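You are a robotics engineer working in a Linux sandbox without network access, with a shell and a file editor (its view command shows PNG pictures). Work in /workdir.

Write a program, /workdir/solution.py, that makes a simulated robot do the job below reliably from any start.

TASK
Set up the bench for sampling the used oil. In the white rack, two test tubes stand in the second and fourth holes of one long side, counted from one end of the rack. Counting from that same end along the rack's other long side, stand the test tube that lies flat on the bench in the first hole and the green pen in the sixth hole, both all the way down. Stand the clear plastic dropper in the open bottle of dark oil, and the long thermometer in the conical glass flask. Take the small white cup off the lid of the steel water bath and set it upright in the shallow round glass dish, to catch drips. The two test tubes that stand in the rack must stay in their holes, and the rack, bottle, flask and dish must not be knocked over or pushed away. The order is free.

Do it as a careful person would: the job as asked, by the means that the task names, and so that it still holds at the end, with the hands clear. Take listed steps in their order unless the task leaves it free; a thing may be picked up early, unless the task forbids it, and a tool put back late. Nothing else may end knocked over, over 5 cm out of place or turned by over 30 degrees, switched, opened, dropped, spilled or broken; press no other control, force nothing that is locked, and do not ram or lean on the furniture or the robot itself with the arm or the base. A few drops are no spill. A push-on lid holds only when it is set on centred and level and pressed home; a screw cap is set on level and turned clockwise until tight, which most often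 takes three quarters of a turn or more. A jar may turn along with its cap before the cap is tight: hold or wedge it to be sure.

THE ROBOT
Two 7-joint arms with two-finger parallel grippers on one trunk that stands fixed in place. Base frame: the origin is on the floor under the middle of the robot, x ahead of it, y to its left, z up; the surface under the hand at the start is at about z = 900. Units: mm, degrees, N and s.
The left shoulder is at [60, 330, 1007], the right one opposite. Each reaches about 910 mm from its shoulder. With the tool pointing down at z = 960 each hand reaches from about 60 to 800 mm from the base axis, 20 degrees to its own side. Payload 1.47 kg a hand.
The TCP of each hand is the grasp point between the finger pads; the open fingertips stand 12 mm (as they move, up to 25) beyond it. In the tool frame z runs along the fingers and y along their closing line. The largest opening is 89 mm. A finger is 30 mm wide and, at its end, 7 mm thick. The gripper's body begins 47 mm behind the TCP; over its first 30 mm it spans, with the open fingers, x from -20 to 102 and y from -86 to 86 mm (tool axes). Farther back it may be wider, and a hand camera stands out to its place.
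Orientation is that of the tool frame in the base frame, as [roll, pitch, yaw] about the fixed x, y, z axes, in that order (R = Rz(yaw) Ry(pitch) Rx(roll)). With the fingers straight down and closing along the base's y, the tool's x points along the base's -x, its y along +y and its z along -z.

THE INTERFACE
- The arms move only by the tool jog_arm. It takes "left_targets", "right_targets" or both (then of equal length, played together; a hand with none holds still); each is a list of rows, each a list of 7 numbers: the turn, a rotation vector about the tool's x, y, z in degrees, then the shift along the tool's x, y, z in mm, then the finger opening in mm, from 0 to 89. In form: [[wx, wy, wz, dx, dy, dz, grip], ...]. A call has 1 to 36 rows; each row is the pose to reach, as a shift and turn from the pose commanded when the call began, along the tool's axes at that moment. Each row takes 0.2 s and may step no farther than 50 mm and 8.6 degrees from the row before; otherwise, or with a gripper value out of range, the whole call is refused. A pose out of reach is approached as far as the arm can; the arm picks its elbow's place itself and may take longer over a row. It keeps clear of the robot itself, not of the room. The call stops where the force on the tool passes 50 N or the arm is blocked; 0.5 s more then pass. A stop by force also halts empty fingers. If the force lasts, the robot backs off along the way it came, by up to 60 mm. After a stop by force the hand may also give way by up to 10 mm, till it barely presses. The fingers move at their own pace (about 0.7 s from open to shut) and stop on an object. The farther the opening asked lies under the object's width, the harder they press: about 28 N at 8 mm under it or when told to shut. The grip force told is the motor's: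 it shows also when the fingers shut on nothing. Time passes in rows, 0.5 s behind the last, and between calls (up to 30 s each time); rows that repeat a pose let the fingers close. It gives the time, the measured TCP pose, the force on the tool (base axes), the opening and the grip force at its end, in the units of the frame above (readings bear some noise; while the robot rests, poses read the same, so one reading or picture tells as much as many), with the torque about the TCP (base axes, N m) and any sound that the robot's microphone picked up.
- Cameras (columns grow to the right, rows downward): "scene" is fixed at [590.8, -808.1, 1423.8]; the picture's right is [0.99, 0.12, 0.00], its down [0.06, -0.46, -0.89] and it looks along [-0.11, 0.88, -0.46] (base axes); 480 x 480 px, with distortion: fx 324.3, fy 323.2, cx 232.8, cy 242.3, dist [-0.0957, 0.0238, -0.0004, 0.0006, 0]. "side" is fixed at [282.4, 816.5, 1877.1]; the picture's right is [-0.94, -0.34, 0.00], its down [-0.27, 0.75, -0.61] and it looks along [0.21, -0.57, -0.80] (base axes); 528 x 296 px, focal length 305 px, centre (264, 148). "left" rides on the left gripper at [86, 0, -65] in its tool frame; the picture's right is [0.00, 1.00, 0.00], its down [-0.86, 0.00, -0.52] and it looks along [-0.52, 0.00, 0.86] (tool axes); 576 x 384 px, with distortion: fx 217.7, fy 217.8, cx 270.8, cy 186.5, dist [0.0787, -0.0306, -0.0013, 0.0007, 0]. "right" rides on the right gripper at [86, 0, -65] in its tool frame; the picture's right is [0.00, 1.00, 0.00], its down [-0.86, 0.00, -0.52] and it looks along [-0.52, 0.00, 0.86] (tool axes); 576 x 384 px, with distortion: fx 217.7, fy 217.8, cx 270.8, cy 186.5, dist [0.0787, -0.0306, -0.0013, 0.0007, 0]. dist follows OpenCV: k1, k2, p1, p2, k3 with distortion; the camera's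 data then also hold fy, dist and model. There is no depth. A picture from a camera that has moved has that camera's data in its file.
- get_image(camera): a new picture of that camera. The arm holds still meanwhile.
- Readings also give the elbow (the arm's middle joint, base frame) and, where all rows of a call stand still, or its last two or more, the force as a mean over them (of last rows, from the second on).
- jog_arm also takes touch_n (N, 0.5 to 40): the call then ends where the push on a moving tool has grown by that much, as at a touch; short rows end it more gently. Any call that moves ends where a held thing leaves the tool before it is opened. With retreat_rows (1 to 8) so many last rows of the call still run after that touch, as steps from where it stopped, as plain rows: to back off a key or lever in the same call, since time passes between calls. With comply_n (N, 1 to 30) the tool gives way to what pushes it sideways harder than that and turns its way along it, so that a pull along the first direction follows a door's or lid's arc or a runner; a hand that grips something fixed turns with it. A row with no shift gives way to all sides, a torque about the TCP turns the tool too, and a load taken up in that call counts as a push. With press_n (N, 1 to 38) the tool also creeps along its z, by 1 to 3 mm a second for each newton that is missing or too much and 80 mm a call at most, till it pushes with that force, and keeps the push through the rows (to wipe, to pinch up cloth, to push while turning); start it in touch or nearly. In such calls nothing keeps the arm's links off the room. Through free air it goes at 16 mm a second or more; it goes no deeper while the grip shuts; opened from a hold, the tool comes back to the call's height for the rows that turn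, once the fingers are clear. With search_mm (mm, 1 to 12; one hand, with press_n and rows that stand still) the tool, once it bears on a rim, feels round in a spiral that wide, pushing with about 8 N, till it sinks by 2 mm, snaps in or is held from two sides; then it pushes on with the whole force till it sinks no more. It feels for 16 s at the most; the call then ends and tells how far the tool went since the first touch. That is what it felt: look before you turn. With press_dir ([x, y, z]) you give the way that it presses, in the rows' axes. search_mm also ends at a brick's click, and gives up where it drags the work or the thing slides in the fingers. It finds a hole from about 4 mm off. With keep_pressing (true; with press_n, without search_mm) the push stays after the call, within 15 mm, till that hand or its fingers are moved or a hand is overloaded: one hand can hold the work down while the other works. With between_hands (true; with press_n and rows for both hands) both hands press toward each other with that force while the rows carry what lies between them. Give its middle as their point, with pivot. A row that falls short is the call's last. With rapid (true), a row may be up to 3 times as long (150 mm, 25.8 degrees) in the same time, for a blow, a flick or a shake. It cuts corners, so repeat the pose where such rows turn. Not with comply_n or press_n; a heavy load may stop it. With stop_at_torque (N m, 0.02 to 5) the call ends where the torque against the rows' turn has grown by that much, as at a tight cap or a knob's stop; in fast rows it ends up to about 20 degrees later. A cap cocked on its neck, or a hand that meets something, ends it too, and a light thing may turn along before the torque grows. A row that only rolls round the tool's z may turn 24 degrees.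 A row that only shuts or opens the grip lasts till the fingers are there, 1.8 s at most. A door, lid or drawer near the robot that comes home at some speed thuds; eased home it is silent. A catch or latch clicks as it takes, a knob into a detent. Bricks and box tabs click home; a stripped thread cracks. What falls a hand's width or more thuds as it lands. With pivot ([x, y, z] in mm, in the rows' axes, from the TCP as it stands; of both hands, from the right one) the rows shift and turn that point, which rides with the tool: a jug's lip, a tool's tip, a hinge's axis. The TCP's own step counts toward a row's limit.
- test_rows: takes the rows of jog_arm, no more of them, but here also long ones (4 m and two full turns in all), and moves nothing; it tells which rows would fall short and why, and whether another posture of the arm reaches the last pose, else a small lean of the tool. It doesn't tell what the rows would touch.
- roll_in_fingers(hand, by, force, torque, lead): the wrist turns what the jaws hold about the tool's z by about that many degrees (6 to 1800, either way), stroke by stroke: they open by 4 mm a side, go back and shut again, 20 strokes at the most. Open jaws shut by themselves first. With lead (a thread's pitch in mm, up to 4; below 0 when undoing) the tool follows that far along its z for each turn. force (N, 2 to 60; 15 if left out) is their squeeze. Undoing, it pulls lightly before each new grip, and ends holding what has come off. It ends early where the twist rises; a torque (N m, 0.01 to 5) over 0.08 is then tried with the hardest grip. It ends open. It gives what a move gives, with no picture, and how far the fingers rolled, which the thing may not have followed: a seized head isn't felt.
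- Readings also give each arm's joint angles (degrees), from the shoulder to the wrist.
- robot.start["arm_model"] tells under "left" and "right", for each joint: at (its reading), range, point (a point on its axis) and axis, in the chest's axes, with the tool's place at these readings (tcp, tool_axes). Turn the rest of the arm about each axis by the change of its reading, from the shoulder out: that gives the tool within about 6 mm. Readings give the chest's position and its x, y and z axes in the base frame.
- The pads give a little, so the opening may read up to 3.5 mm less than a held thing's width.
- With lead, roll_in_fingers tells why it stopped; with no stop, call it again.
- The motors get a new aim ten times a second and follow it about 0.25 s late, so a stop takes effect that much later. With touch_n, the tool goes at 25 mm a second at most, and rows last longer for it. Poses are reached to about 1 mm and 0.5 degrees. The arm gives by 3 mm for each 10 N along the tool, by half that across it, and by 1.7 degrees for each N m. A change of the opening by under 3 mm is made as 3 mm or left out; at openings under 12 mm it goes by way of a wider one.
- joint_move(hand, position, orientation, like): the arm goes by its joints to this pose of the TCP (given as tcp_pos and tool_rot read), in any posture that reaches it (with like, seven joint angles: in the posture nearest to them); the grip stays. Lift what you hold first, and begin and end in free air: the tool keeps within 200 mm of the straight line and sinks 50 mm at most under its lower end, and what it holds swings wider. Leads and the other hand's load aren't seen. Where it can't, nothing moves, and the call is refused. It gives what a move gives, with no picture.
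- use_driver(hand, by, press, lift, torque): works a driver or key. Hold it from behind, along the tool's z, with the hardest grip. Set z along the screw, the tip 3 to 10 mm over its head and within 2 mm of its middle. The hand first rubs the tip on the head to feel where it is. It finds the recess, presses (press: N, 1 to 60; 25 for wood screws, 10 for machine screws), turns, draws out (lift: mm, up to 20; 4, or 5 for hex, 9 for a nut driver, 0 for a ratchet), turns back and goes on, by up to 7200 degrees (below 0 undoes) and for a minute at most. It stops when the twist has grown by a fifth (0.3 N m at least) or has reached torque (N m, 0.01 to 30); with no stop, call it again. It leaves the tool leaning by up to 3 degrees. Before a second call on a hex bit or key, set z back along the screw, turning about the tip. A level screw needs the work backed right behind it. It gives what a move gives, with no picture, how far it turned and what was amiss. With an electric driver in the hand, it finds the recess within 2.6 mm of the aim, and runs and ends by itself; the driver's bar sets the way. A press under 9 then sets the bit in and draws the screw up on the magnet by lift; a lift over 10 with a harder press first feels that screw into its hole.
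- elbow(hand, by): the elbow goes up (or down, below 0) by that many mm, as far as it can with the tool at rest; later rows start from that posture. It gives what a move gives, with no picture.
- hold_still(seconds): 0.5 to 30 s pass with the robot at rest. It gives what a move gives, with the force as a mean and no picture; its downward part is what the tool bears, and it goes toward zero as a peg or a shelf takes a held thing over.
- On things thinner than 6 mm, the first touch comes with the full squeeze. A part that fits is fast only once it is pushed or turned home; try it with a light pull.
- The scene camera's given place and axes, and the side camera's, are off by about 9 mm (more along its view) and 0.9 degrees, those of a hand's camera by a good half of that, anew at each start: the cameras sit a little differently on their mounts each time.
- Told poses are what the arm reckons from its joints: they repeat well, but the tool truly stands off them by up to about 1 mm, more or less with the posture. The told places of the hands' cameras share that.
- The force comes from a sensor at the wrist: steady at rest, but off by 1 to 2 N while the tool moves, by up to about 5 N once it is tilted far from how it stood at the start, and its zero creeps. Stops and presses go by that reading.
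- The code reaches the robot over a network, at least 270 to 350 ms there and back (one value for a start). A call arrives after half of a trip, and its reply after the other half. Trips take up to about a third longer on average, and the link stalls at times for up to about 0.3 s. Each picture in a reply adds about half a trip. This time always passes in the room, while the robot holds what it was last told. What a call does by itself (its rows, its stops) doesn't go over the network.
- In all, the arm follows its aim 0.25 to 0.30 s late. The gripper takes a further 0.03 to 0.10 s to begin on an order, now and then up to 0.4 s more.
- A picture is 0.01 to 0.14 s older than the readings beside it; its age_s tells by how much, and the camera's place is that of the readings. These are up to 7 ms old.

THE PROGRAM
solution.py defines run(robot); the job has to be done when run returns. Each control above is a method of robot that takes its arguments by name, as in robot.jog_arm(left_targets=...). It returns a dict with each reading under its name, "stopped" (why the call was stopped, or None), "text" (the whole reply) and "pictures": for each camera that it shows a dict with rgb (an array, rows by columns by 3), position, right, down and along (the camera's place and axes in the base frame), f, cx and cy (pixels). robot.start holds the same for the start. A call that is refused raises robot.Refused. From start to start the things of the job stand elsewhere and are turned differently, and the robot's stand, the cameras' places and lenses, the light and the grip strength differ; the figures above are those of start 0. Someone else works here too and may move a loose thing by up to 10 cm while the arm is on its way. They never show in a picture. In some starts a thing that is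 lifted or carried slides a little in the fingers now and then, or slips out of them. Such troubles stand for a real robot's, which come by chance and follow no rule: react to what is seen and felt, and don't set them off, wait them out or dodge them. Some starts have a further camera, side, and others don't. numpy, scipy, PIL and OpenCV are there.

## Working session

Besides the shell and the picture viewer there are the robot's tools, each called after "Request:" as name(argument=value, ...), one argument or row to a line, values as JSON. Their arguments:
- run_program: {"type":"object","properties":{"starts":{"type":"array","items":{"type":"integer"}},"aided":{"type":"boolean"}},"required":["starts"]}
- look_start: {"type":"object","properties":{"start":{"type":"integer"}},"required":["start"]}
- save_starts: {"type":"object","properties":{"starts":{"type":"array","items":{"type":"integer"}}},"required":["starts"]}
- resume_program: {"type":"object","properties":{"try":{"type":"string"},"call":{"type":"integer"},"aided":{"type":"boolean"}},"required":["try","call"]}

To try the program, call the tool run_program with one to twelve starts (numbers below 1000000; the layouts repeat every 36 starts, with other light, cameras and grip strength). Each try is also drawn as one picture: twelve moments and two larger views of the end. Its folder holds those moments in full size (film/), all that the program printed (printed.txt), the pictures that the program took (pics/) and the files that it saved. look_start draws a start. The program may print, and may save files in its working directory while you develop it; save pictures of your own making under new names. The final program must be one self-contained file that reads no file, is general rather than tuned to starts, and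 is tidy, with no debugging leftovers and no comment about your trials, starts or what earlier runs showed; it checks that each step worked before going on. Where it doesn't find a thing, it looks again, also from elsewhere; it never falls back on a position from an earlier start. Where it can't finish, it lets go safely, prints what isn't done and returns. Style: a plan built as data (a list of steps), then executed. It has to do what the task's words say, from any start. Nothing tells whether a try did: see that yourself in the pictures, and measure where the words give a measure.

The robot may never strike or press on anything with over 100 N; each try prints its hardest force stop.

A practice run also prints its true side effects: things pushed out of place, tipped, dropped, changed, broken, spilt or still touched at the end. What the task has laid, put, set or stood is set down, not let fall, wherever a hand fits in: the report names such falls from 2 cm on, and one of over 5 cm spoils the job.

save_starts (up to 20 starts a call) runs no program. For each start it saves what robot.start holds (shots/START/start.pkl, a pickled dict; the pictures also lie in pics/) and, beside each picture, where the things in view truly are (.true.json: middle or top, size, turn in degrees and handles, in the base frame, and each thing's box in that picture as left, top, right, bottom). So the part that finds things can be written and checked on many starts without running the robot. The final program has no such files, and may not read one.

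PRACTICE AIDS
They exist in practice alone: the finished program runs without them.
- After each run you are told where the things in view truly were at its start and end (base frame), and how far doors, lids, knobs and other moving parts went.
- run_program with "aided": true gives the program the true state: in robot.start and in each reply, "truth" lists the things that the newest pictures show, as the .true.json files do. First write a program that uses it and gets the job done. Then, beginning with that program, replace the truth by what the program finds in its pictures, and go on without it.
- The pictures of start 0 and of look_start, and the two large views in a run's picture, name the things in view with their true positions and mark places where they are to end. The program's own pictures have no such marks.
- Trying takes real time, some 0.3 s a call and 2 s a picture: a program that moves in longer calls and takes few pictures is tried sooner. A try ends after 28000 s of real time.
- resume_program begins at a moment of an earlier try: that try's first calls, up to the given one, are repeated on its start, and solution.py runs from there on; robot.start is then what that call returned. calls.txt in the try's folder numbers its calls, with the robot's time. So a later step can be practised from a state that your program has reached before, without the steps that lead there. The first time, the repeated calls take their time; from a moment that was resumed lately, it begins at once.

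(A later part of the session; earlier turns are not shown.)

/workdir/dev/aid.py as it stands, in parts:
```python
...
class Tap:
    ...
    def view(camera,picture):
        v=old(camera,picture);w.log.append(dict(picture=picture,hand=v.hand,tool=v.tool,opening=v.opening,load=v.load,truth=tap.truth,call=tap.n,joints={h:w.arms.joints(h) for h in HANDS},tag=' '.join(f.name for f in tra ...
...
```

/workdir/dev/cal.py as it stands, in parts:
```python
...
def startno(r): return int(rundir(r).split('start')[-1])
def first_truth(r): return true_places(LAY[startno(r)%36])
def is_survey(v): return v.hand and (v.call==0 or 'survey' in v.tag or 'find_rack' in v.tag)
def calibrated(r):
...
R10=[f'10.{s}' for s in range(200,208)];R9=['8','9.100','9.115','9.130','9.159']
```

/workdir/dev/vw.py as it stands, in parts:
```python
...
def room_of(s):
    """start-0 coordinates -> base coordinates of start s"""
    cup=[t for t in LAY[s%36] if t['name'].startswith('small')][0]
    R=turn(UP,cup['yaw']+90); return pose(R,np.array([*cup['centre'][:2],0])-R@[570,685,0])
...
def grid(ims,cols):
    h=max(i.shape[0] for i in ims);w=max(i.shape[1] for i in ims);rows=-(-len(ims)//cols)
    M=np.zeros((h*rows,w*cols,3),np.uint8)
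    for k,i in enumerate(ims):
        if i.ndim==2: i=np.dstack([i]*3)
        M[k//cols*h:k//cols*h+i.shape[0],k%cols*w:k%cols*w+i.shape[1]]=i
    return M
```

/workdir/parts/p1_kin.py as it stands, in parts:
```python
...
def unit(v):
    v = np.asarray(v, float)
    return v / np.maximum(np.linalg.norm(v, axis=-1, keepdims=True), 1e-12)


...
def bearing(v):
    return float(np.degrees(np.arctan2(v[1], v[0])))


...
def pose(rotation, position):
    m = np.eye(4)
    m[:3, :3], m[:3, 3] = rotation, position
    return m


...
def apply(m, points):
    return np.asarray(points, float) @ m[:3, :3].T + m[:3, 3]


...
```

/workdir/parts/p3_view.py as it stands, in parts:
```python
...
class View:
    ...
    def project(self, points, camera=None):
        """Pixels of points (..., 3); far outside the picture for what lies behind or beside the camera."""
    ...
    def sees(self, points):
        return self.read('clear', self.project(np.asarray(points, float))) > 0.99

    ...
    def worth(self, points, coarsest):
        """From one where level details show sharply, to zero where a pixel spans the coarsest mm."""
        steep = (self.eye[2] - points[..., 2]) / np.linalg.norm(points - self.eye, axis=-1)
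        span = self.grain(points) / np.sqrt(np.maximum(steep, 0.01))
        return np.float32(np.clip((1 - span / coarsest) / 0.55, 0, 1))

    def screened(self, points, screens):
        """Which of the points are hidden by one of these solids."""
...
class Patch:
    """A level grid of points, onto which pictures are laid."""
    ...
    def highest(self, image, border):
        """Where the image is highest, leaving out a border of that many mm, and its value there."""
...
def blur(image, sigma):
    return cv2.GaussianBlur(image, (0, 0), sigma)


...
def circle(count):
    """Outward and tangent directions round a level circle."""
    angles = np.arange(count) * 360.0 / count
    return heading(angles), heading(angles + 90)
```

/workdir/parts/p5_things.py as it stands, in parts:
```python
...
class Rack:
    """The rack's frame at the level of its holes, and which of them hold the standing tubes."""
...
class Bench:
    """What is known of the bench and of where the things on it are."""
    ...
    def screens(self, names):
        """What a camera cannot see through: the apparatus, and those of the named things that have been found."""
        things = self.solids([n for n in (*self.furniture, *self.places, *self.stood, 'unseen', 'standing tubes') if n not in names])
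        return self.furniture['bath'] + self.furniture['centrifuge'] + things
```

```bash
cd /workdir; for f in lib aid col cal lg dry s5 truthy vw dv cl; do echo "#### $f"; cat dev/$f.py; done; cat dev/dr.sh; ls runs
```

```text
#### lib
import glob,os,sys,pickle,json,time
for _f in sorted(glob.glob('/workdir/parts/p*.py')):
    exec(compile(open(_f).read(),_f,'exec'))
np.set_printoptions(precision=2,suppress=True,linewidth=200)
#### aid
from truthy import *
import traceback
class Tap:
    """records calls and pictures"""
    def __init__(s,robot):
        s.robot=robot;s.start=robot.start;s.Refused=robot.Refused;s.calls=[];s.truth=robot.start.get('truth');s.n=0
    def __getattr__(s,n):
        def f(**k):
            t=time.time()
            try: r=getattr(s.robot,n)(**k)
            except s.robot.Refused as e: s.calls.append((n,k,{'refused':str(e)},None,0));print('  refused',n,str(e)[:80]);raise
            s.truth=r.get('truth',s.truth);s.n+=1
            s.calls.append((n,k,{a:b for a,b in r.items() if a not in('pictures','truth')},r.get('truth'),time.time()-t))
            if r.get('stopped') and 'as was asked' not in r['stopped']: print('  stop',s.n,r['stopped'][:200])
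            return r
        return f
def start_no(): return int(os.getcwd().split('start')[-1])
def log_views(w,tap):
    w.log=[]
    old=w.arms.view
    def view(camera,picture):
        v=old(camera,picture);w.log.append(dict(picture=picture,hand=v.hand,tool=v.tool,opening=v.opening,load=v.load,truth=tap.truth,call=tap.n,joints={h:w.arms.joints(h) for h in HANDS},tag=' '.join(f.name for f in traceback.extract_stack()[-6:-2])));return v
    w.arms.view=view
    for c,p in tap.start['pictures'].items(): view(c,p)
class Aided(Worker):
    def find_bench(s):
        s.bench=Bench(room_of(start_no()));s.known=true_places(LAY[start_no()%36])
    def update(s,names):
        T=s.arms.robot.truth;P=true_places(T)
        r=[t for t in T if t['name']=='test tube rack'];old=s.known['rack']
        if r:
            yaw=bearing(old.frame[:3,0]);yaw+=(r[0]['yaw']-yaw+90)%180-90;P['rack']=Rack(pose(turn(UP,yaw),[*r[0]['centre'][:2],HOLE_LEVEL]),old.side)
        else: P.pop('rack',None)
        for n in names:
            if n in P: s.known[n]=P[n]
            else: print('  not in truth',n)
            s.bench.places[n]=s.known[n]
    def find_all(s,views):
        s.bench.places.update({n:p for n,p in s.known.items() if n!='cup'});s.bench.unseen=[]
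        for h in HANDS:
            eyes=[]
            try:
                for k in range(2): eyes.append(s.look_at(h,s.bench.places['rack'].frame[:3,3],230.,unlike=eyes,without=('rack','standing tubes')).eye)
            except Setback as e: print('  rack look',h,e)
        for n in('test tube','dropper','bottle','flask'):
            p=s.bench.places[n];p=p.at(75) if n in RODS else p;o=dict(without=(n,'bench'),least_lean=0 if n in RODS else 25)
            try: s.look_at(s.best_eye(p,220.,**o),p,220.,**o)
            except Setback as e: print('  extra look',n,e)
    def find_near(s,name,views): s.update([name])
    def locate(s,name,hand):
        s.arms.look(hand);s.update([name]);return s.bench.places[name]
    def relocate(s,name,hand,target,near):
        s.look_at(hand,target,210.,near,without=(name,'standing tubes','bench'),least_lean=25 if name in('bottle','flask') else 0);s.update([name])
    def hover_check(s,hand,name,into):
        s.arms.look(hand)
        if name=='test tube': s.arms.look('scene')
def run(robot):
    tap=Tap(robot);w=Aided(tap);log_views(w,tap);t0=time.time()
    try:
        w.survey()
        for f,n,i in((w.stand,'test tube','rack'),(w.stand,'pen','rack'),(w.stand,'dropper','bottle'),(w.set_cup,'cup','dish'),(w.stand,'thermometer','flask')):
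            try: f(n,i)
            except Setback as e:
                print('SETBACK',n,type(e).__name__,str(e)[:200])
                for h in HANDS:
                    if w.arms.load[h] is not None:
                        w.arms.load[h]=None;w.arms.look(h);w.arms.look('scene')
                        if w.arms.width(h)>2: return
            print(' t',w.arms.readings['time'],round(time.time()-t0))
        for n in('rack','bottle','flask','dish'):
            p=w.bench.places[n];p=p.frame[:3,3] if n=='rack' else p;o=dict(without=(n,'standing tubes','bench',*RODS),least_lean=25)
            try: w.look_at(w.best_eye(p,260.,**o),p,260.,**o)
            except Setback as e: print('final look',n,e)
    finally:
        pickle.dump(w.log,open('views.pkl','wb'));pickle.dump(tap.calls,open('calls.pkl','wb'));print('real',round(time.time()-t0),'in calls',round(sum(c[4] for c in tap.calls)))
#### col
from aid import *
def run(robot):
    tap=Tap(robot);w=Worker(tap);log_views(w,tap);t0=time.time();K=true_places(LAY[start_no()%36])
    try:
        views=w.get_bearings();e=np.linalg.inv(room_of(start_no()))@w.bench.frame;r=w.bench.places['rack']
        print('bench %.1f'%bearing(e[:3,0]),(apply(e,[455,297,0])-[455,297,0])[:2].round(),'hole',(r.hole(1,False)-K['rack'].hole(1,False))[:2].round(1),'n',len(views),'left',round(float((w.dbg[1]>1).mean()),2),'t',w.arms.readings['time'],round(time.time()-t0))
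        w.bench.places.update(K);w.bench.unseen=[];todo=[]
        for n in('test tube','dropper','pen','thermometer','bottle','flask','dish','cup'):
            p=K[n].at(RODS[n].length/2) if n in RODS else K[n];o=dict(without=(n,'bench')+(('bath',) if n=='cup' else ()),least_lean=25 if n in('bottle','flask') else 0);d=290. if n=='thermometer' else 230.
            try: todo.append((w.best_eye(p,d,**o),n,p,d,o))
            except Setback as e: print('  no look',n)
        for h,n,p,d,o in sorted(todo,key=lambda t:t[0]!=views[-1].hand):
            try: w.look_at(h,p,d,**o);w.log[-1]['tag']='close '+n
            except Setback as e: print('  extra look',n,e)
    finally:
        pickle.dump(w.log,open('views.pkl','wb'));pickle.dump([c[:3]+(None,c[4]) for c in tap.calls],open('calls.pkl','wb'));print('real',round(time.time()-t0))
#### cal
from lg import *
def startno(r): return int(rundir(r).split('start')[-1])
def first_truth(r): return true_places(LAY[startno(r)%36])
def is_survey(v): return v.hand and (v.call==0 or 'survey' in v.tag or 'find_rack' in v.tag)
def calibrated(r):
    vs,M=mkviews(r);P=first_truth(r);f=rundir(r)+'/mounts.pkl'
    if os.path.exists(f):
        for h,c in pickle.load(open(f,'rb')).items(): M[h].change=c
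        return vs,M
    for v in vs[:4]:
        if v.hand and v.call==0: fit_mount_to_fingers(v)
    for v in vs: v.layers={}
    w=Worker.__new__(Worker);w.rack_visit=0;fr=P['rack'].frame
    for v in vs:
        if is_survey(v) and v.worth(fr[:3,3],2.8)>.6: w.sight_rack(v,fr)
    refit_mounts([M[h] for h in HANDS])
    for v in vs: v.layers={}
    pickle.dump({h:M[h].change for h in HANDS},open(f,'wb'))
    return vs,M
R10=[f'10.{s}' for s in range(200,208)];R9=['8','9.100','9.115','9.130','9.159']
#### lg
from truthy import *
def rundir(r):
    a,_,b=str(r).partition('.');return sorted(glob.glob(f'/workdir/runs/{int(a):03d}_start{b or "*"}'))[0]
def calls(r): return pickle.load(open(rundir(r)+'/calls.pkl','rb'))
def logs(r): return pickle.load(open(rundir(r)+'/views.pkl','rb'))
def mkviews(r,M=None):
    M=M or {h:Mount(MOUNT) for h in HANDS};out=[]
    for l in logs(r):
        v=View(l['picture'],l['hand'],l['tool'],M.get(l['hand']),l['opening'],l['load']);v.tag=l['tag'];v.truth=l['truth'];v.call=l['call'];out.append(v)
    return out,M
def sheet(vs,idx,cols=3,k=1,out='a.png'):
    ims=[]
    for i in idx:
        im=big(vs[i],k);cv2.putText(im,f"{i} {vs[i].hand} {vs[i].tag[-30:]}",(3,14),0,.45,(0,0,255));ims.append(im)
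    cv2.imwrite(out,grid(ims,cols))
def inhand(r):
    """pose of the things near a hand, in its tool frame, call by call"""
    for i,(n,k,rd,T,dt) in enumerate(calls(r)):
        if 'time' not in rd or not T or n=='get_image': continue
        for h in HANDS:
            if rd[h+'_finger_force']<5: continue
            I=np.linalg.inv(tool_of(rd,h))
            for t in T:
                nm=NAMES.get(t['name'],t['name'])
                if nm in RODS:
                    rod=true_rod(nm,t).moved(I);s=-(rod.foot-[0,0,20])@rod.axis
                    if np.linalg.norm(rod.at(np.clip(s,0,RODS[nm].length))-[0,0,20])<25: yield i+1,n,h,nm,rod,rd
                elif nm=='cup' and np.linalg.norm(apply(I,t['centre']))<50: yield i+1,n,h,nm,Rod(apply(I,t['centre']),np.array([0,0,t['tilt']])),rd
if __name__=='__main__':
    if sys.argv[1]=='hand':
        for i,n,h,nm,rod,rd in inhand(sys.argv[2]): print(i,n[:3],h[0],nm[:4],rod.foot.round(),round(np.degrees(np.arctan2(rod.axis[2],rod.axis[0]))) if nm!='cup' else rod.axis[2],rd[h+'_gripper_width'],rd[h+'_finger_force'])
    if sys.argv[1]=='list':
        print([(i,l['hand'],l['tag'].split()[-2:]) for i,l in enumerate(logs(sys.argv[2]))])
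    if sys.argv[1]=='show': sheet(mkviews(sys.argv[2])[0],eval(sys.argv[3]),int(sys.argv[4]),float(sys.argv[5]))
#### dry
# kinematic stand-in for the robot, to check the planning
from aid import *
import aid
class Dry:
    class Refused(Exception): pass
    def __init__(s,n):
        s.start=pickle.load(open(f'/workdir/shots/{n}/start.pkl','rb'));s.start['truth']=LAY[n];s.q={h:np.array(s.start[h+'_joint angles']) for h in HANDS};s.w={h:89 for h in HANDS};s.t=0;s.last={}
    def rd(s,st=None):
        r={'time':round(s.t),'stopped':st}
        for h in HANDS:
            T=link_frames(h,s.q[h])[7]
            with warnings.catch_warnings():
                warnings.simplefilter('ignore');e=Rotation.from_matrix(T[:3,:3]).as_euler('xyz',degrees=True)
            r.update({h+'_tcp_pos':T[:3,3],h+'_tool_rot':e,h+'_joint angles':s.q[h],h+'_gripper_width':s.w[h],h+'_wrist_force':[0,0,0]})
        return r
    def get_image(s,camera): return {'pictures':{camera:s.start['pictures'][camera]}}
    def joint_move(s,hand,position,orientation,like): s.t+=1.3+np.abs(s.q[hand]-like).max()/45;s.q[hand]=np.array(like);return s.rd()
    def jog_arm(s,touch_n=None,**k):
        (key,rows),=k.items();h=key.split('_')[0];T=link_frames(h,s.q[h])[7];rows=np.array(rows)
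        if touch_n and len(rows)>2: rows=rows[:-1]
        tr,ok=follow(h,[s.q[h]],[T@pose(Rotation.from_rotvec(r[:3],degrees=True).as_matrix(),r[3:6]) for r in rows]);s.q[h]=tr[0,-1];s.t+=.8+.2*len(rows)
        if not ok[0]: print('  follow not ok',s.q[h].round())
        s.w[h]=rows[-1,6] if rows[-1,6]>12 else {7:16,3:12,4:13,2:11}.get(round(rows[-1,6]),0);return s.rd()
def upd(s,names):
    for n in names: s.bench.places.setdefault(n,s.known[n])
Aided.update=upd
if __name__=='__main__':
  os.makedirs('/tmp/dry',exist_ok=True);os.chdir('/tmp/dry')
  for n in eval(sys.argv[1]):
    if n==11: continue
    aid.start_no=lambda:n;print('==',n,flush=True);run(Dry(n))
#### s5
from cal import *
for r in R10:
    vs,M=calibrated(r);T=first_truth(r);B=Bench(room_of(startno(r)));yaw=bearing(B.frame[:3,0])
    sv=[v for v in vs if is_survey(v)];B.places['rack']=T['rack']
    scr=B.screens(('rack',));out=[];t=time.time()
    for n in('bottle','flask','dish'):
        ok=lambda P:(gap(np.concatenate([P,0*P[...,:1]],-1)[...,None,:],scr)>20)&((np.linalg.norm((P-T['bottle'])[...,:2],axis=-1)>55)|(n=='bottle'))
        p,sc=search_ring(sv,RINGS[n],apply(B.frame,[660,70,0]),(660,1100),2.,yaw,scr,ok);P,S=search_ring.dbg
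        S=S.copy();S[np.linalg.norm((P.points-T[n])[...,:2],axis=-1)<15]=-1
        c=[v for v in vs if v.tag=='close '+n];p2,sc2=search_ring(c,RINGS[n],T[n],240,1.,0,scr,ok) if c else (p*0,0);P2,S2=search_ring.dbg;S2=S2.copy();S2[np.linalg.norm((P2.points-T[n])[...,:2],axis=-1)<15]=-1
        out.append(f'{n[0]} {np.linalg.norm((p-T[n])[:2]):.1f} {sc:.2f}/{S.max():.2f} close {np.linalg.norm((p2-T[n])[:2]):.1f} {sc2:.2f}/{S2.max():.2f}')
    n='cup';c=[v for v in vs if v.tag=='close '+n]
    if c:
        p2,sc2=search_ring(c,RINGS[n],T[n],300,1.);P2,S2=search_ring.dbg;S2=S2.copy();S2[np.linalg.norm((P2.points-T[n])[...,:2],axis=-1)<15]=-1;out.append(f'cup {np.linalg.norm((p2-T[n])[:2]):.1f} {sc2:.2f}/{S2.max():.2f}')
    print(r,' | '.join(out),'%.0fs'%(time.time()-t))
#### truthy
from dv import *
NAMES={'pen':'pen','dropper':'dropper','lab thermometer':'thermometer','used engine oil bottle':'bottle','conical flask':'flask','petri dish':'dish','small white cup':'cup','test tube rack':'rack'}
def tdir(t):
    return heading(t['yaw'])*np.cos(np.radians(t['tilt']))+UP*np.sin(np.radians(t['tilt']))
def true_rod(name,t):
    d=tdir(t)*(1 if name in('test tube','thermometer') else -1)
    return Rod(np.array(t['centre'])-d*RODS[name].length/2,d)
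def true_places(things,old=None):
    P=dict(old or {});rk=[np.array(t['top']) for t in things if t['name']=='rk'];st=[]
    for t in things:
        n=NAMES.get(t['name'])
        if t['name']=='test tube':
            if abs(t['tilt'])<45 : n='test tube'
            else: st.append(np.array(t['centre']))
        if n in RODS: P[n]=true_rod(n,t)
        elif n in VESSELS: P[n]=np.r_[t['centre'][:2],VESSELS[n].rim_z]
        elif n=='cup': P[n]=np.r_[t['centre'][:2],t['foot_top_z'][1]]
    if len(rk)==2 and len(st)>=2 and 'rack' not in P:
        mid=(rk[0]+rk[1])/2;u=unit(rk[1]-rk[0]);m=np.mean(st[:2],0)
        if (m-mid)@u>0: u=-u
        n=np.cross(UP,u);side=int(np.sign((m-mid)@n))
        P['rack']=Rack(pose(turn(UP,bearing(u)),np.r_[(mid+16*side*n)[:2],HOLE_LEVEL]),side)
    return P
def true_bench(s):
    b=Bench(room_of(s));b.places=true_places(LAY[s%36]);b.unseen=[];return b
#### vw
from lib import *
LAY=pickle.load(open('/workdir/dev/layouts.pkl','rb'))
def room_of(s):
    """start-0 coordinates -> base coordinates of start s"""
    cup=[t for t in LAY[s%36] if t['name'].startswith('small')][0]
    R=turn(UP,cup['yaw']+90); return pose(R,np.array([*cup['centre'][:2],0])-R@[570,685,0])
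class V:
    def __init__(s,c,room=None):
        s.rgb=c['rgb'];s.C=pose(np.stack([c['right'],c['down'],c['along']],1),c['position'])
        if room is not None: s.C=np.linalg.inv(room)@s.C
        s.K=np.array([[c['f'],0,c['cx']],[0,c.get('fy',c['f']),c['cy']],[0,0,1]]);s.d=np.array(c.get('dist',np.zeros(5)),float)
    def proj(s,P):
        p=apply(np.linalg.inv(s.C),np.reshape(P,(-1,3)))
        uv=cv2.projectPoints(p,np.zeros(3),np.zeros(3),s.K,s.d)[0][:,0]
        uv[(p[:,2]<5)|(np.hypot(p[:,0],p[:,1])>1.7*p[:,2])]=np.nan
        return uv
    def ray(s,uv):
        n=cv2.undistortPoints(np.array(uv,float).reshape(-1,1,2),s.K,s.d)[:,0]
        return unit(np.c_[n,np.ones(len(n))]@s.C[:3,:3].T)
    def on(s,uv,z=900,ax=2):
        r=s.ray(uv);o=s.C[:3,3];return o+r*((z-o[ax])/r[:,ax])[:,None]
def start_view(s,cam):
    d=pickle.load(open(f'/workdir/shots/{s}/start.pkl','rb'));return V(d['pictures'][cam],room_of(s))
def tri(*obs):
    A=np.zeros((3,3));b=np.zeros(3)
    for v,uv in obs:
        r=v.ray(uv)[0];M=np.eye(3)-np.outer(r,r);A+=M;b+=M@v.C[:3,3]
    p=np.linalg.solve(A,b);return p,[round(float(np.linalg.norm(v.proj(p)[0]-uv)),1) for v,uv in obs]
def poly(img,v,P,k,col,n=12):
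    P=np.array(P,float)
    Q=np.concatenate([np.linspace(a,b,n) for a,b in zip(P[:-1],P[1:])]) if n else P
    uv=(v.proj(Q)+.5)*k-.5
    for a,b in zip(uv[:-1],uv[1:]):
        if np.isfinite(a).all() and np.isfinite(b).all() and np.abs(a).max()<1e4 and np.abs(b).max()<1e4: cv2.line(img,tuple(int(x*16) for x in a),tuple(int(x*16) for x in b),col,1,cv2.LINE_AA,4)
def box(img,v,lo,hi,k,col,T=np.eye(4)):
    c=np.array([lo,hi],float)
    for ax in range(3):
        for i in(0,1):
            for j in(0,1):
                a=np.zeros(3);o=[x for x in range(3) if x!=ax];a[o[0]]=c[i,o[0]];a[o[1]]=c[j,o[1]];b=a.copy();a[ax]=c[0,ax];b[ax]=c[1,ax]
                poly(img,v,apply(T,[a,b]),k,col)
def big(v,k): return cv2.resize(np.ascontiguousarray(v.rgb[...,::-1]),None,fx=k,fy=k,interpolation=cv2.INTER_CUBIC)
def grid(ims,cols):
    h=max(i.shape[0] for i in ims);w=max(i.shape[1] for i in ims);rows=-(-len(ims)//cols)
    M=np.zeros((h*rows,w*cols,3),np.uint8)
    for k,i in enumerate(ims):
        if i.ndim==2: i=np.dstack([i]*3)
        M[k//cols*h:k//cols*h+i.shape[0],k%cols*w:k%cols*w+i.shape[1]]=i
    return M
#### dv
from ex import *
def tool_of(st,h): return pose(Rotation.from_euler('xyz',st[h+'_tool_rot'],degrees=True).as_matrix(),st[h+'_tcp_pos'])
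def load(runs):
    M={h:Mount(MOUNT) for h in HANDS};out=[]
    for r in runs:
        for p in pickle.load(open(glob.glob(f'/workdir/runs/{r}_*/views.pkl')[0],'rb')):
            h=p['cam'] if p['cam'] in HANDS else None
            v=View(p,h,tool_of(p['st'],h),M[h],p['st'][h+'_gripper_width']) if h else View(p);v.tag=p['tag'];v.st=p['st'];out.append(v)
    return out,M
def startviews(s,M=None):
    d=pickle.load(open(f'/workdir/shots/{s}/start.pkl','rb'));M=M or {h:Mount(MOUNT) for h in HANDS}
    return [View(p,c,tool_of(d,c),M[c]) if c in HANDS else View(p) for c,p in d['pictures'].items()]
def pj(v,P):
    uv=v.project(np.array(P,float).reshape(-1,3));uv[uv[:,0]<-900]=np.nan;return uv
View.proj=pj;View.C=property(lambda v:v.camera)
def ortho(v,P):
    pix=v.project(P.points).astype(np.float32);return cv2.remap(np.ascontiguousarray(v.rgb[...,::-1]),pix,None,cv2.INTER_CUBIC)
def u8(a,lo,hi): return np.clip((a-lo)/(hi-lo)*255,0,255).astype(np.uint8)
#### cl
from lg import *
C=calls(sys.argv[1]);a,b=int(sys.argv[2]),int(sys.argv[3]);nm=sys.argv[4] if len(sys.argv)>4 else None
for i,(n,k,rd,T,dt) in enumerate(C):
    if a<=i+1<=b:
        h=k.get('hand') or k.get('camera') or [x for x in HANDS if x+'_targets' in k][0]
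        t=[(np.round(t['centre']).tolist(),round(t.get('yaw',0)),round(t.get('tilt',0))) for t in T or [] if nm and t['name'].endswith(nm)]
        if h+'_tcp_pos' in rd: print(i+1,n[:5],h[0],len(k.get(h+'_targets',[])),k.get('touch_n',''),rd['time'],np.round(rd[h+'_tcp_pos']).tolist(),rd[h+'_gripper_width'],rd[h+'_wrist_force'],(rd['stopped'] or '')[:30],t)
        else: print(i+1,n,h,t)
export OMP_NUM_THREADS=1; (timeout 570 python ${3:-dry.py} "$1" > o1.txt 2>&1 &  timeout 570 python ${3:-dry.py} "$2" > o2.txt 2>&1; wait); cat o1.txt o2.txt | grep -v "left to go\|^ t \|cup width" | sed 's/Grasp(grip=//; s/pitch=//; s/camera_at_foot=//; s/Rod(foot.*//; s/\(\.[0-9]\)[0-9]*/\1/g; s/, False//; s/, roll=0.0)//; s/ in calls 0//' | tr '\n' '|' | sed 's/==/\n/g'
003_start0
004_start0
005_start0
006_start0
007_start0
008_start1
009_start100
009_start115
009_start130
009_start159
010_start200
010_start201
010_start202
010_start203
010_start204
010_start205
010_start206
010_start207
```

```bash
cd /workdir/dev; python lg.py list 10.203; python lg.py list 9.130; python lg.py show 10.203 "[5,6,7,8]" 2 1.0 && echo ok
```

```text
[(0, None, ['<module>', 'run']), (1, 'right', ['<module>', 'run']), (2, 'left', ['<module>', 'run']), (3, None, ['<module>', 'run']), (4, 'left', ['get_bearings', 'survey']), (5, 'left', ['get_bearings', 'survey']), (6, 'left', ['get_bearings', 'survey']), (7, 'left', ['get_bearings', 'survey']), (8, 'right', ['get_bearings', 'survey']), (9, 'right', ['get_bearings', 'survey']), (10, 'right', ['get_bearings', 'survey']), (11, 'right', ['get_bearings', 'survey']), (12, 'right', ['get_bearings', 'survey']), (13, 'right', ['get_bearings', 'survey']), (14, 'right', ['get_bearings', 'survey']), (15, 'right', ['find_rack', 'look_at']), (16, 'left', ['find_rack',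 'look_at']), (17, 'left', ['find_rack', 'look_at']), (18, 'left', ['test', 'tube']), (19, 'left', ['close', 'dropper']), (20, 'left', ['close', 'pen']), (21, 'left', ['close', 'bottle']), (22, 'left', ['close', 'dish']), (23, 'left', ['close', 'cup']), (24, 'right', ['close', 'thermometer']), (25, 'right', ['close', 'flask'])]
[(0, None, ['<module>', 'run']), (1, 'right', ['<module>', 'run']), (2, 'left', ['<module>', 'run']), (3, None, ['<module>', 'run']), (4, 'left', ['survey', 'look_at']), (5, 'left', ['survey', 'look_at']), (6, 'left', ['survey', 'look_at']), (7, 'right', ['survey', 'look_at']), (8, 'right', ['survey', 'look_at']), (9, 'left', ['find_all', 'look_at']), (10, 'left', ['find_all', 'look_at']), (11, 'right', ['find_all', 'look_at']), (12, 'right', ['find_all', 'look_at']), (13, 'right', ['find_all', 'look_at']), (14, 'right', ['find_all', 'look_at']), (15, 'right', ['find_all', 'look_at']), (16, 'right', ['find_all', 'look_at']), (17, 'right', ['take_rod', 'locate']), (18, 'left', ['take_rod', 'locate']), (19, 'left', ['relocate', 'look_at']), (20, 'left', ['insert', 'hover_check']), (21, None, ['insert', 'hover_check']), (22, 'right', ['take_rod', 'locate']), (23, 'right', ['take_rod', 'locate']), (24, 'right', ['relocate', 'look_at']), (25, 'right', ['insert', 'hover_check']), (26, 'right', ['take_rod', 'locate']), (27, 'right', ['relocate', 'look_at']), (28, 'right', ['insert', 'hover_check']), (29, 'left', ['set_cup', 'look_at']), (30, 'left', ['set_cup', 'locate']), (31, 'left', ['relocate', 'look_at']), (32, 'right', ['take_rod', 'locate']), (33, 'right', ['relocate', 'look_at']), (34, 'right', ['insert', 'hover_check']), (35, 'right', ['run', 'look_at']), (36, 'right', ['run', 'look_at']), (37, 'right', ['run', 'look_at']), (38, 'right', ['run',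 'look_at'])]
ok
```

View /workdir/dev/a.png

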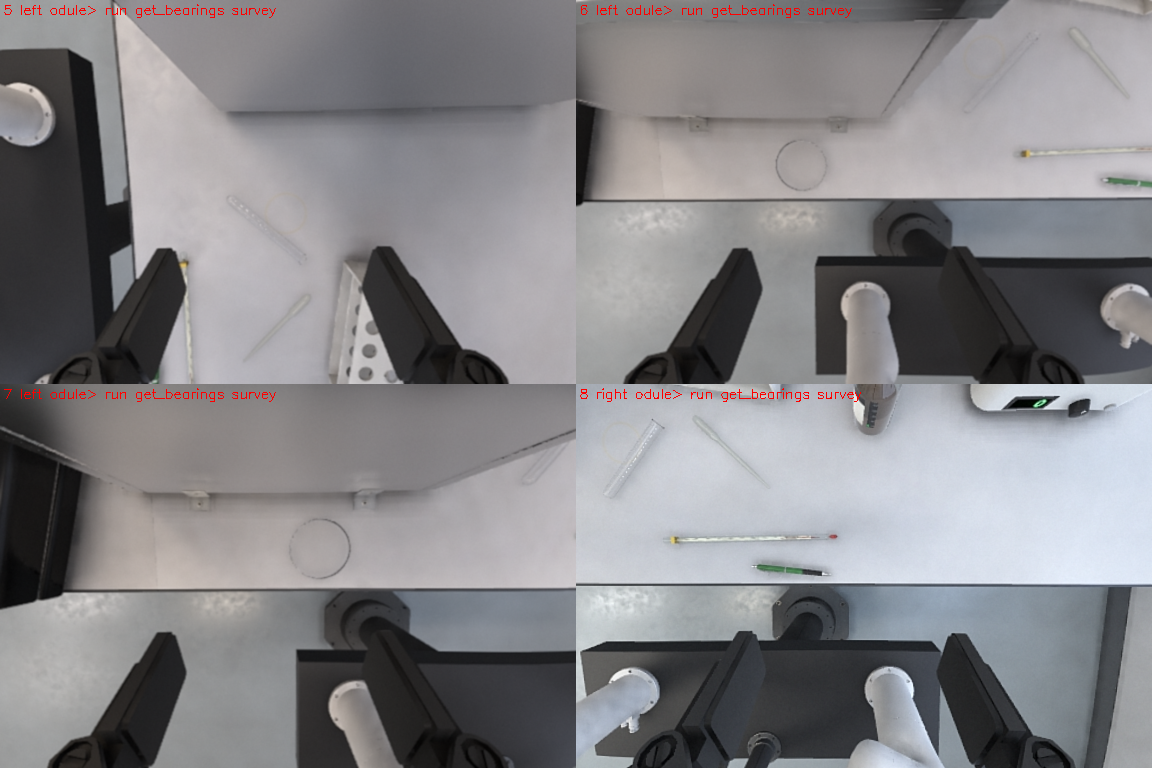

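```bash
cd /workdir/dev; cat s8.py; cat > u1.py <<'E'
from cal import *
def strip(v,rod,name,layer=None):
    L=RODS[name].length;u=np.arange(-15,L+15,.5);w=np.arange(-16,16,.5)
    p=rod.at(u);ac=unit(np.cross(rod.axis,v.eye-p))
    P=p[None]+w[:,None,None]*ac[None]
    pix=v.project(P).astype(np.float32);im=cv2.remap(np.ascontiguousarray(v.rgb[...,::-1]),pix,None,cv2.INTER_CUBIC).astype(np.float32)
    im=np.log(im+12);im-=np.median(im,(0,1));return u8(im,-.3,.2)
if __name__=='__main__':
    ims={n:[] for n in('test tube','dropper')}
    for r in R10:
        vs,M=calibrated(r);T=first_truth(r)
        for n in ims:
            c=[v for v in vs if v.tag=='close '+n]
            sv=[v for v in vs if is_survey(v) and v.sees(T[n].at(np.linspace(0,150,6))).all() and not v.screened(T[n].at(np.linspace(0,150,6)),Bench(room_of(startno(r))).screens(())).any()]
            sv.sort(key=lambda v:-v.worth(T[n].at(75),5))
            ims[n].append([strip(v,T[n],n) for v in (c+sv+sv)[:2]])
    cv2.imwrite('a.png',grid([i for k in range(8) for n in ims for i in ims[n][k]],4))
E
python u1.py && echo ok
```

```text
from cal import *
D=[]
for r in R10+R9:
    vs,M=calibrated(r);T=first_truth(r);B=Bench(room_of(startno(r)));B.places['rack']=T['rack'];scr=B.screens(('rack',))
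    for n in('bottle','flask','dish'):
        R=RINGS[n];c=np.r_[T[n][:2],R.z]
        for v in vs:
            if not(is_survey(v) or v.tag.startswith('close')): continue
            pts=c+R.radius*circle(12)[0]
            if (v.sees(pts)&~v.screened(pts,scr)).mean()<.9: continue
            e=v.eye-c;lean=np.degrees(np.arctan2(np.hypot(*e[:2]),e[2]));g=v.grain(c)
            if g>2.6: continue
            P=Patch(c,2*(R.radius+30),1.0);w0=View.worth;View.worth=lambda s,p,c:np.float32(1);row=[]
            for RR in eval(sys.argv[1])[n]:
                P=Patch(np.r_[c[:2],RR[0]],2*(RR[1]+16),1.0);sc,w=ring_map(P,v,Ring(*RR,0));p,s=P.highest(sc,RR[1]+10);row+=[s,(p-c)[:2]@unit(e[:2])/max(np.tan(np.radians(lean)),.4)]
            View.worth=w0;D.append((n,lean,g,row))
        for v in vs: v.layers={}
for n in('bottle','flask','dish'):
    print(n)
    for a,b in((0,20),(20,35),(35,48),(48,58),(58,80)):
        for g0,g1 in((0,1.5),(1.5,2.6)):
            x=np.array([d[3] for d in D if d[0]==n and a<=d[1]<b and g0<=d[2]<g1])
            if len(x): print('  ',a,g0,len(x),'score',np.median(x[:,::2],0),'low',np.percentile(x[:,::2],15,0),'err',np.median(x[:,1::2],0).round(1))
ok
```

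View /workdir/dev/a.png

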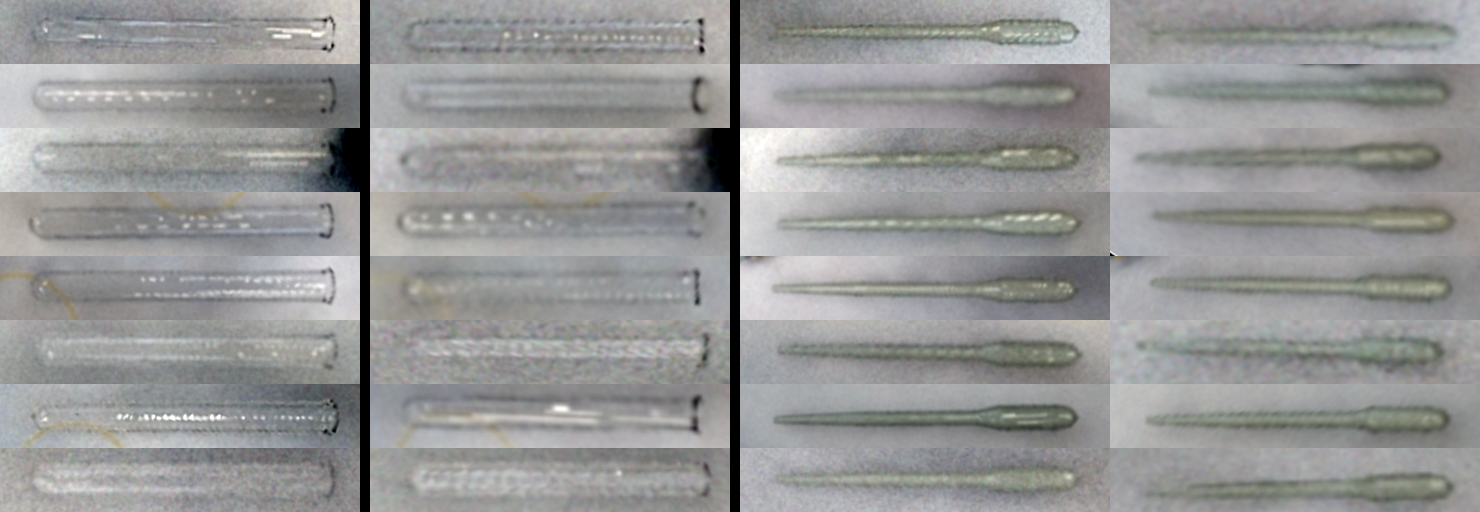

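```bash
cd /workdir; cat > parts/p82_rings.py <<'E'
# ---------------------------------------------------------------- finding round things by their rims

@dataclass(frozen=True)
class Ring:
    z: float
    radius: float
    beside: float       # how far to each side of the line the ground is sampled
    contrast: float     # by how much the line is typically darker than that


RINGS = {
    'bottle': (Ring(1015.0, 18.0, 5.0, 0.35),),
    'flask': (Ring(1041.0, 16.7, 2.6, 0.07), Ring(1043.0, 18.0, 5.5, 0.07)),
    'dish': (Ring(912.0, 42.5, 4.5, 0.05),),
    'cup': (Ring(1207.0, 13.5, 3.0, -0.12),),
    'standing tube': (Ring(1053.0, 8.3, 2.4, 0.07),),
}


def ridge(middle, one, other, contrast):
    """From -1 to 1: how clearly the middle is lower than both of its sides (higher, if contrast is below 0)."""
    return np.tanh(((one + other) / 2 - middle) / contrast - 0.25 * np.abs((one - other) / contrast))


def ring_map(patch, view, ring, screens=()):
    """How much each place of the patch looks like the middle of the ring, and how much the view counts there."""
    light, cover = patch.lay(view, 'light', screens)
    light = blur(light, max(0.6, 0.2 * ring.beside / patch.step))
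    worth = cover * view.worth(patch.points, min(0.9 * ring.beside + 0.8, 4.5))
    ahead = patch.ahead
    outward = circle(24)[0]
    lines = [ridge(light, ahead(light, ring.beside * out), ahead(light, -ring.beside * out), ring.contrast)
             for out in outward[:12]]
    score = weight = 0.0
    for k, out in enumerate(outward):
        line = np.maximum(lines[k % 12], -0.4) - 0.7 * np.maximum(lines[(k + 6) % 12], 0)
        score, weight = score + ahead(line * worth, ring.radius * out), weight + ahead(worth, ring.radius * out)
    return score / 24, weight / 24


def fused(maps, step):
    """The weighted mean of several views' scores, which may disagree about a place by a few mm."""
    slack = cv2.getStructuringElement(cv2.MORPH_ELLIPSE, (2 * int(4 / step) + 1,) * 2)
    total = sum((0.75 * cv2.dilate(score, slack) + 0.25 * score) * weight for score, weight in maps)
    return total / (sum(weight ** 2 for _, weight in maps) + 0.15)


def search_ring(views, name, centre, size, yaw=0.0, screens=(), allowed=None):
    """The likeliest middle of a thing's rim within a patch about the centre, and its score."""
    step, found = 1.0 if np.max(size) < 320 else 2.0, []
    for ring in RINGS[name]:
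        border = ring.radius + ring.beside + 2 * step
        patch = Patch(np.r_[centre[:2], ring.z], np.add(size, 2 * border), step, yaw)
        score = fused([ring_map(patch, view, ring, screens) for view in views], step)
        if allowed is not None:
            score = np.where(allowed(patch.points), score, -1)
        found.append(patch.highest(score, border))
    return max(found, key=lambda f: f[1])


def find_standing_tubes(views, frame):
    """The rack with its holes counted from the end by the standing tubes, and by how much that reading leads."""
    rims = [search_ring(views, 'standing tube', hole, 22) for hole in apply(frame, HOLES)]
    readings = []
    for end, side in product((1, -1), (1, -1)):
        pair = [rims[6 * (side > 0) + (k - 1 if end > 0 else 6 - k)] for k in (2, 4)]
        rack = Rack(frame @ pose(np.diag([end, end, 1]), 0), side * end)
        readings.append((pair[0][1] + pair[1][1], rack))
    readings.sort(key=lambda reading: -reading[0])
    return readings[0][1], readings[0][0] - readings[1][0]
E
cd dev; cat > s5.py <<'E'
from cal import *
for r in eval(sys.argv[1]):
    vs,M=calibrated(r);T=first_truth(r);B=Bench(room_of(startno(r)));yaw=bearing(B.frame[:3,0])
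    sv=[v for v in vs if is_survey(v)];B.places['rack']=T['rack'];B.places['bottle']=T['bottle']
    out=[];t=time.time()
    for n in('bottle','flask','dish','cup'):
        scr=B.screens(('rack','bottle') if n!='bottle' else ('rack',)) if n!='cup' else []
        ok=lambda P:(gap(np.concatenate([P*[1,1,0]+[0,0,930],0*P[...,:1]],-1)[...,None,:],scr)>20)&((apply(np.linalg.inv(B.frame),P)[...,0]>BENCH_EDGE+10))
        no=lambda P:ok(P)&(np.linalg.norm((P-T[n])[...,:2],axis=-1)>18)
        s=n[0]
        if n!='cup':
            a=(sv,n,apply(B.frame,[660,70,0]),(660,1100),yaw,scr)
            p,sc=search_ring(*a,ok);s+=f' {np.linalg.norm((p-T[n])[:2]):.1f} {sc:.2f}/{search_ring(*a,no)[1]:.2f}'
        c=[v for v in vs if v.tag=='close '+n]
        if c:
            a=(c,n,T[n],260,0,scr);p,sc=search_ring(*a,ok);s+=f' close {np.linalg.norm((p-T[n])[:2]):.1f} {sc:.2f}/{search_ring(*a,no)[1]:.2f}'
        out.append(s)
    print(r,' | '.join(out),'tubes %.2f'%find_standing_tubes(sv,T['rack'].frame)[1],'%.0fs'%(time.time()-t),flush=True)
E
export OMP_NUM_THREADS=1; python s5.py "R10[:4]+R9[:2]" > o1.txt & python s5.py "R10[4:]+R9[2:]" > o2.txt; wait; cat o1.txt o2.txt
```

```text
10.200 b 2.5 0.47/0.07 close 1.9 0.69/0.14 | f 1.5 0.38/0.13 close 0.5 0.45/0.16 | d 1.4 0.59/0.05 close 1.3 0.69/0.12 | c close 1.4 0.62/0.27 tubes 0.72 20s
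10.201 b 0.3 0.38/0.11 close 1.1 0.44/0.15 | f 0.9 0.39/0.13 close 0.5 0.49/0.16 | d 0.5 0.44/0.14 close 1.1 0.59/0.16 | c close 0.2 0.63/0.29 tubes 0.83 19s
10.202 b 2.7 0.36/0.10 close 0.9 0.39/0.14 | f 2.3 0.35/0.12 close 1.7 0.49/0.22 | d 0.1 0.59/0.13 close 1.0 0.77/0.10 | c close 0.5 0.66/0.24 tubes 0.65 18s
10.203 b 2.3 0.52/0.15 close 2.6 0.64/0.13 | f 1.9 0.50/0.14 close 0.2 0.50/0.17 | d 1.3 0.57/0.07 close 1.8 0.78/0.12 | c close 2.9 0.62/0.23 tubes 0.77 17s
8 b 0.6 0.58/0.13 | f 0.8 0.41/0.17 | d 1.0 0.59/0.17 | c tubes 0.55 12s
9.100 b 1.2 0.44/0.21 | f 2.4 0.40/0.15 | d 0.7 0.50/0.13 | c tubes 0.56 17s
10.204 b 1.3 0.60/0.12 close 2.5 0.46/0.13 | f 0.9 0.30/0.13 close 0.3 0.48/0.17 | d 1.1 0.64/0.12 close 1.4 0.73/0.10 | c close 1.2 0.59/0.25 tubes 0.60 20s
10.205 b 1.4 0.43/0.14 close 2.6 0.54/0.10 | f 3.7 0.36/0.17 close 1.6 0.35/0.21 | d 1.1 0.39/0.09 close 0.4 0.68/0.11 | c close 1.6 0.58/0.24 tubes 0.92 19s
10.206 b 1.5 0.51/0.10 close 1.4 0.36/0.09 | f 0.7 0.47/0.19 close 0.6 0.53/0.12 | d 0.2 0.59/0.07 close 1.6 0.71/0.09 | c close 96.9 0.28/0.28 tubes 0.80 20s
10.207 b 0.4 0.50/0.07 close 2.6 0.66/0.15 | f 0.4 0.28/0.12 close 1.5 0.47/0.35 | d 0.7 0.39/0.10 close 1.2 0.60/0.14 | c close 2.7 0.53/0.25 tubes 0.91 20s
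9.115 b 0.4 0.51/0.14 | f 1.2 0.40/0.17 | d 1.0 0.63/0.14 | c tubes 1.00 17s
9.130 b 0.5 0.51/0.20 | f 2.0 0.38/0.25 | d 1.8 0.52/0.12 | c tubes 0.66 15s
9.159 b 2.0 0.53/0.16 | f 1.1 0.38/0.28 | d 1.7 0.61/0.07 | c tubes 0.88 13s
```

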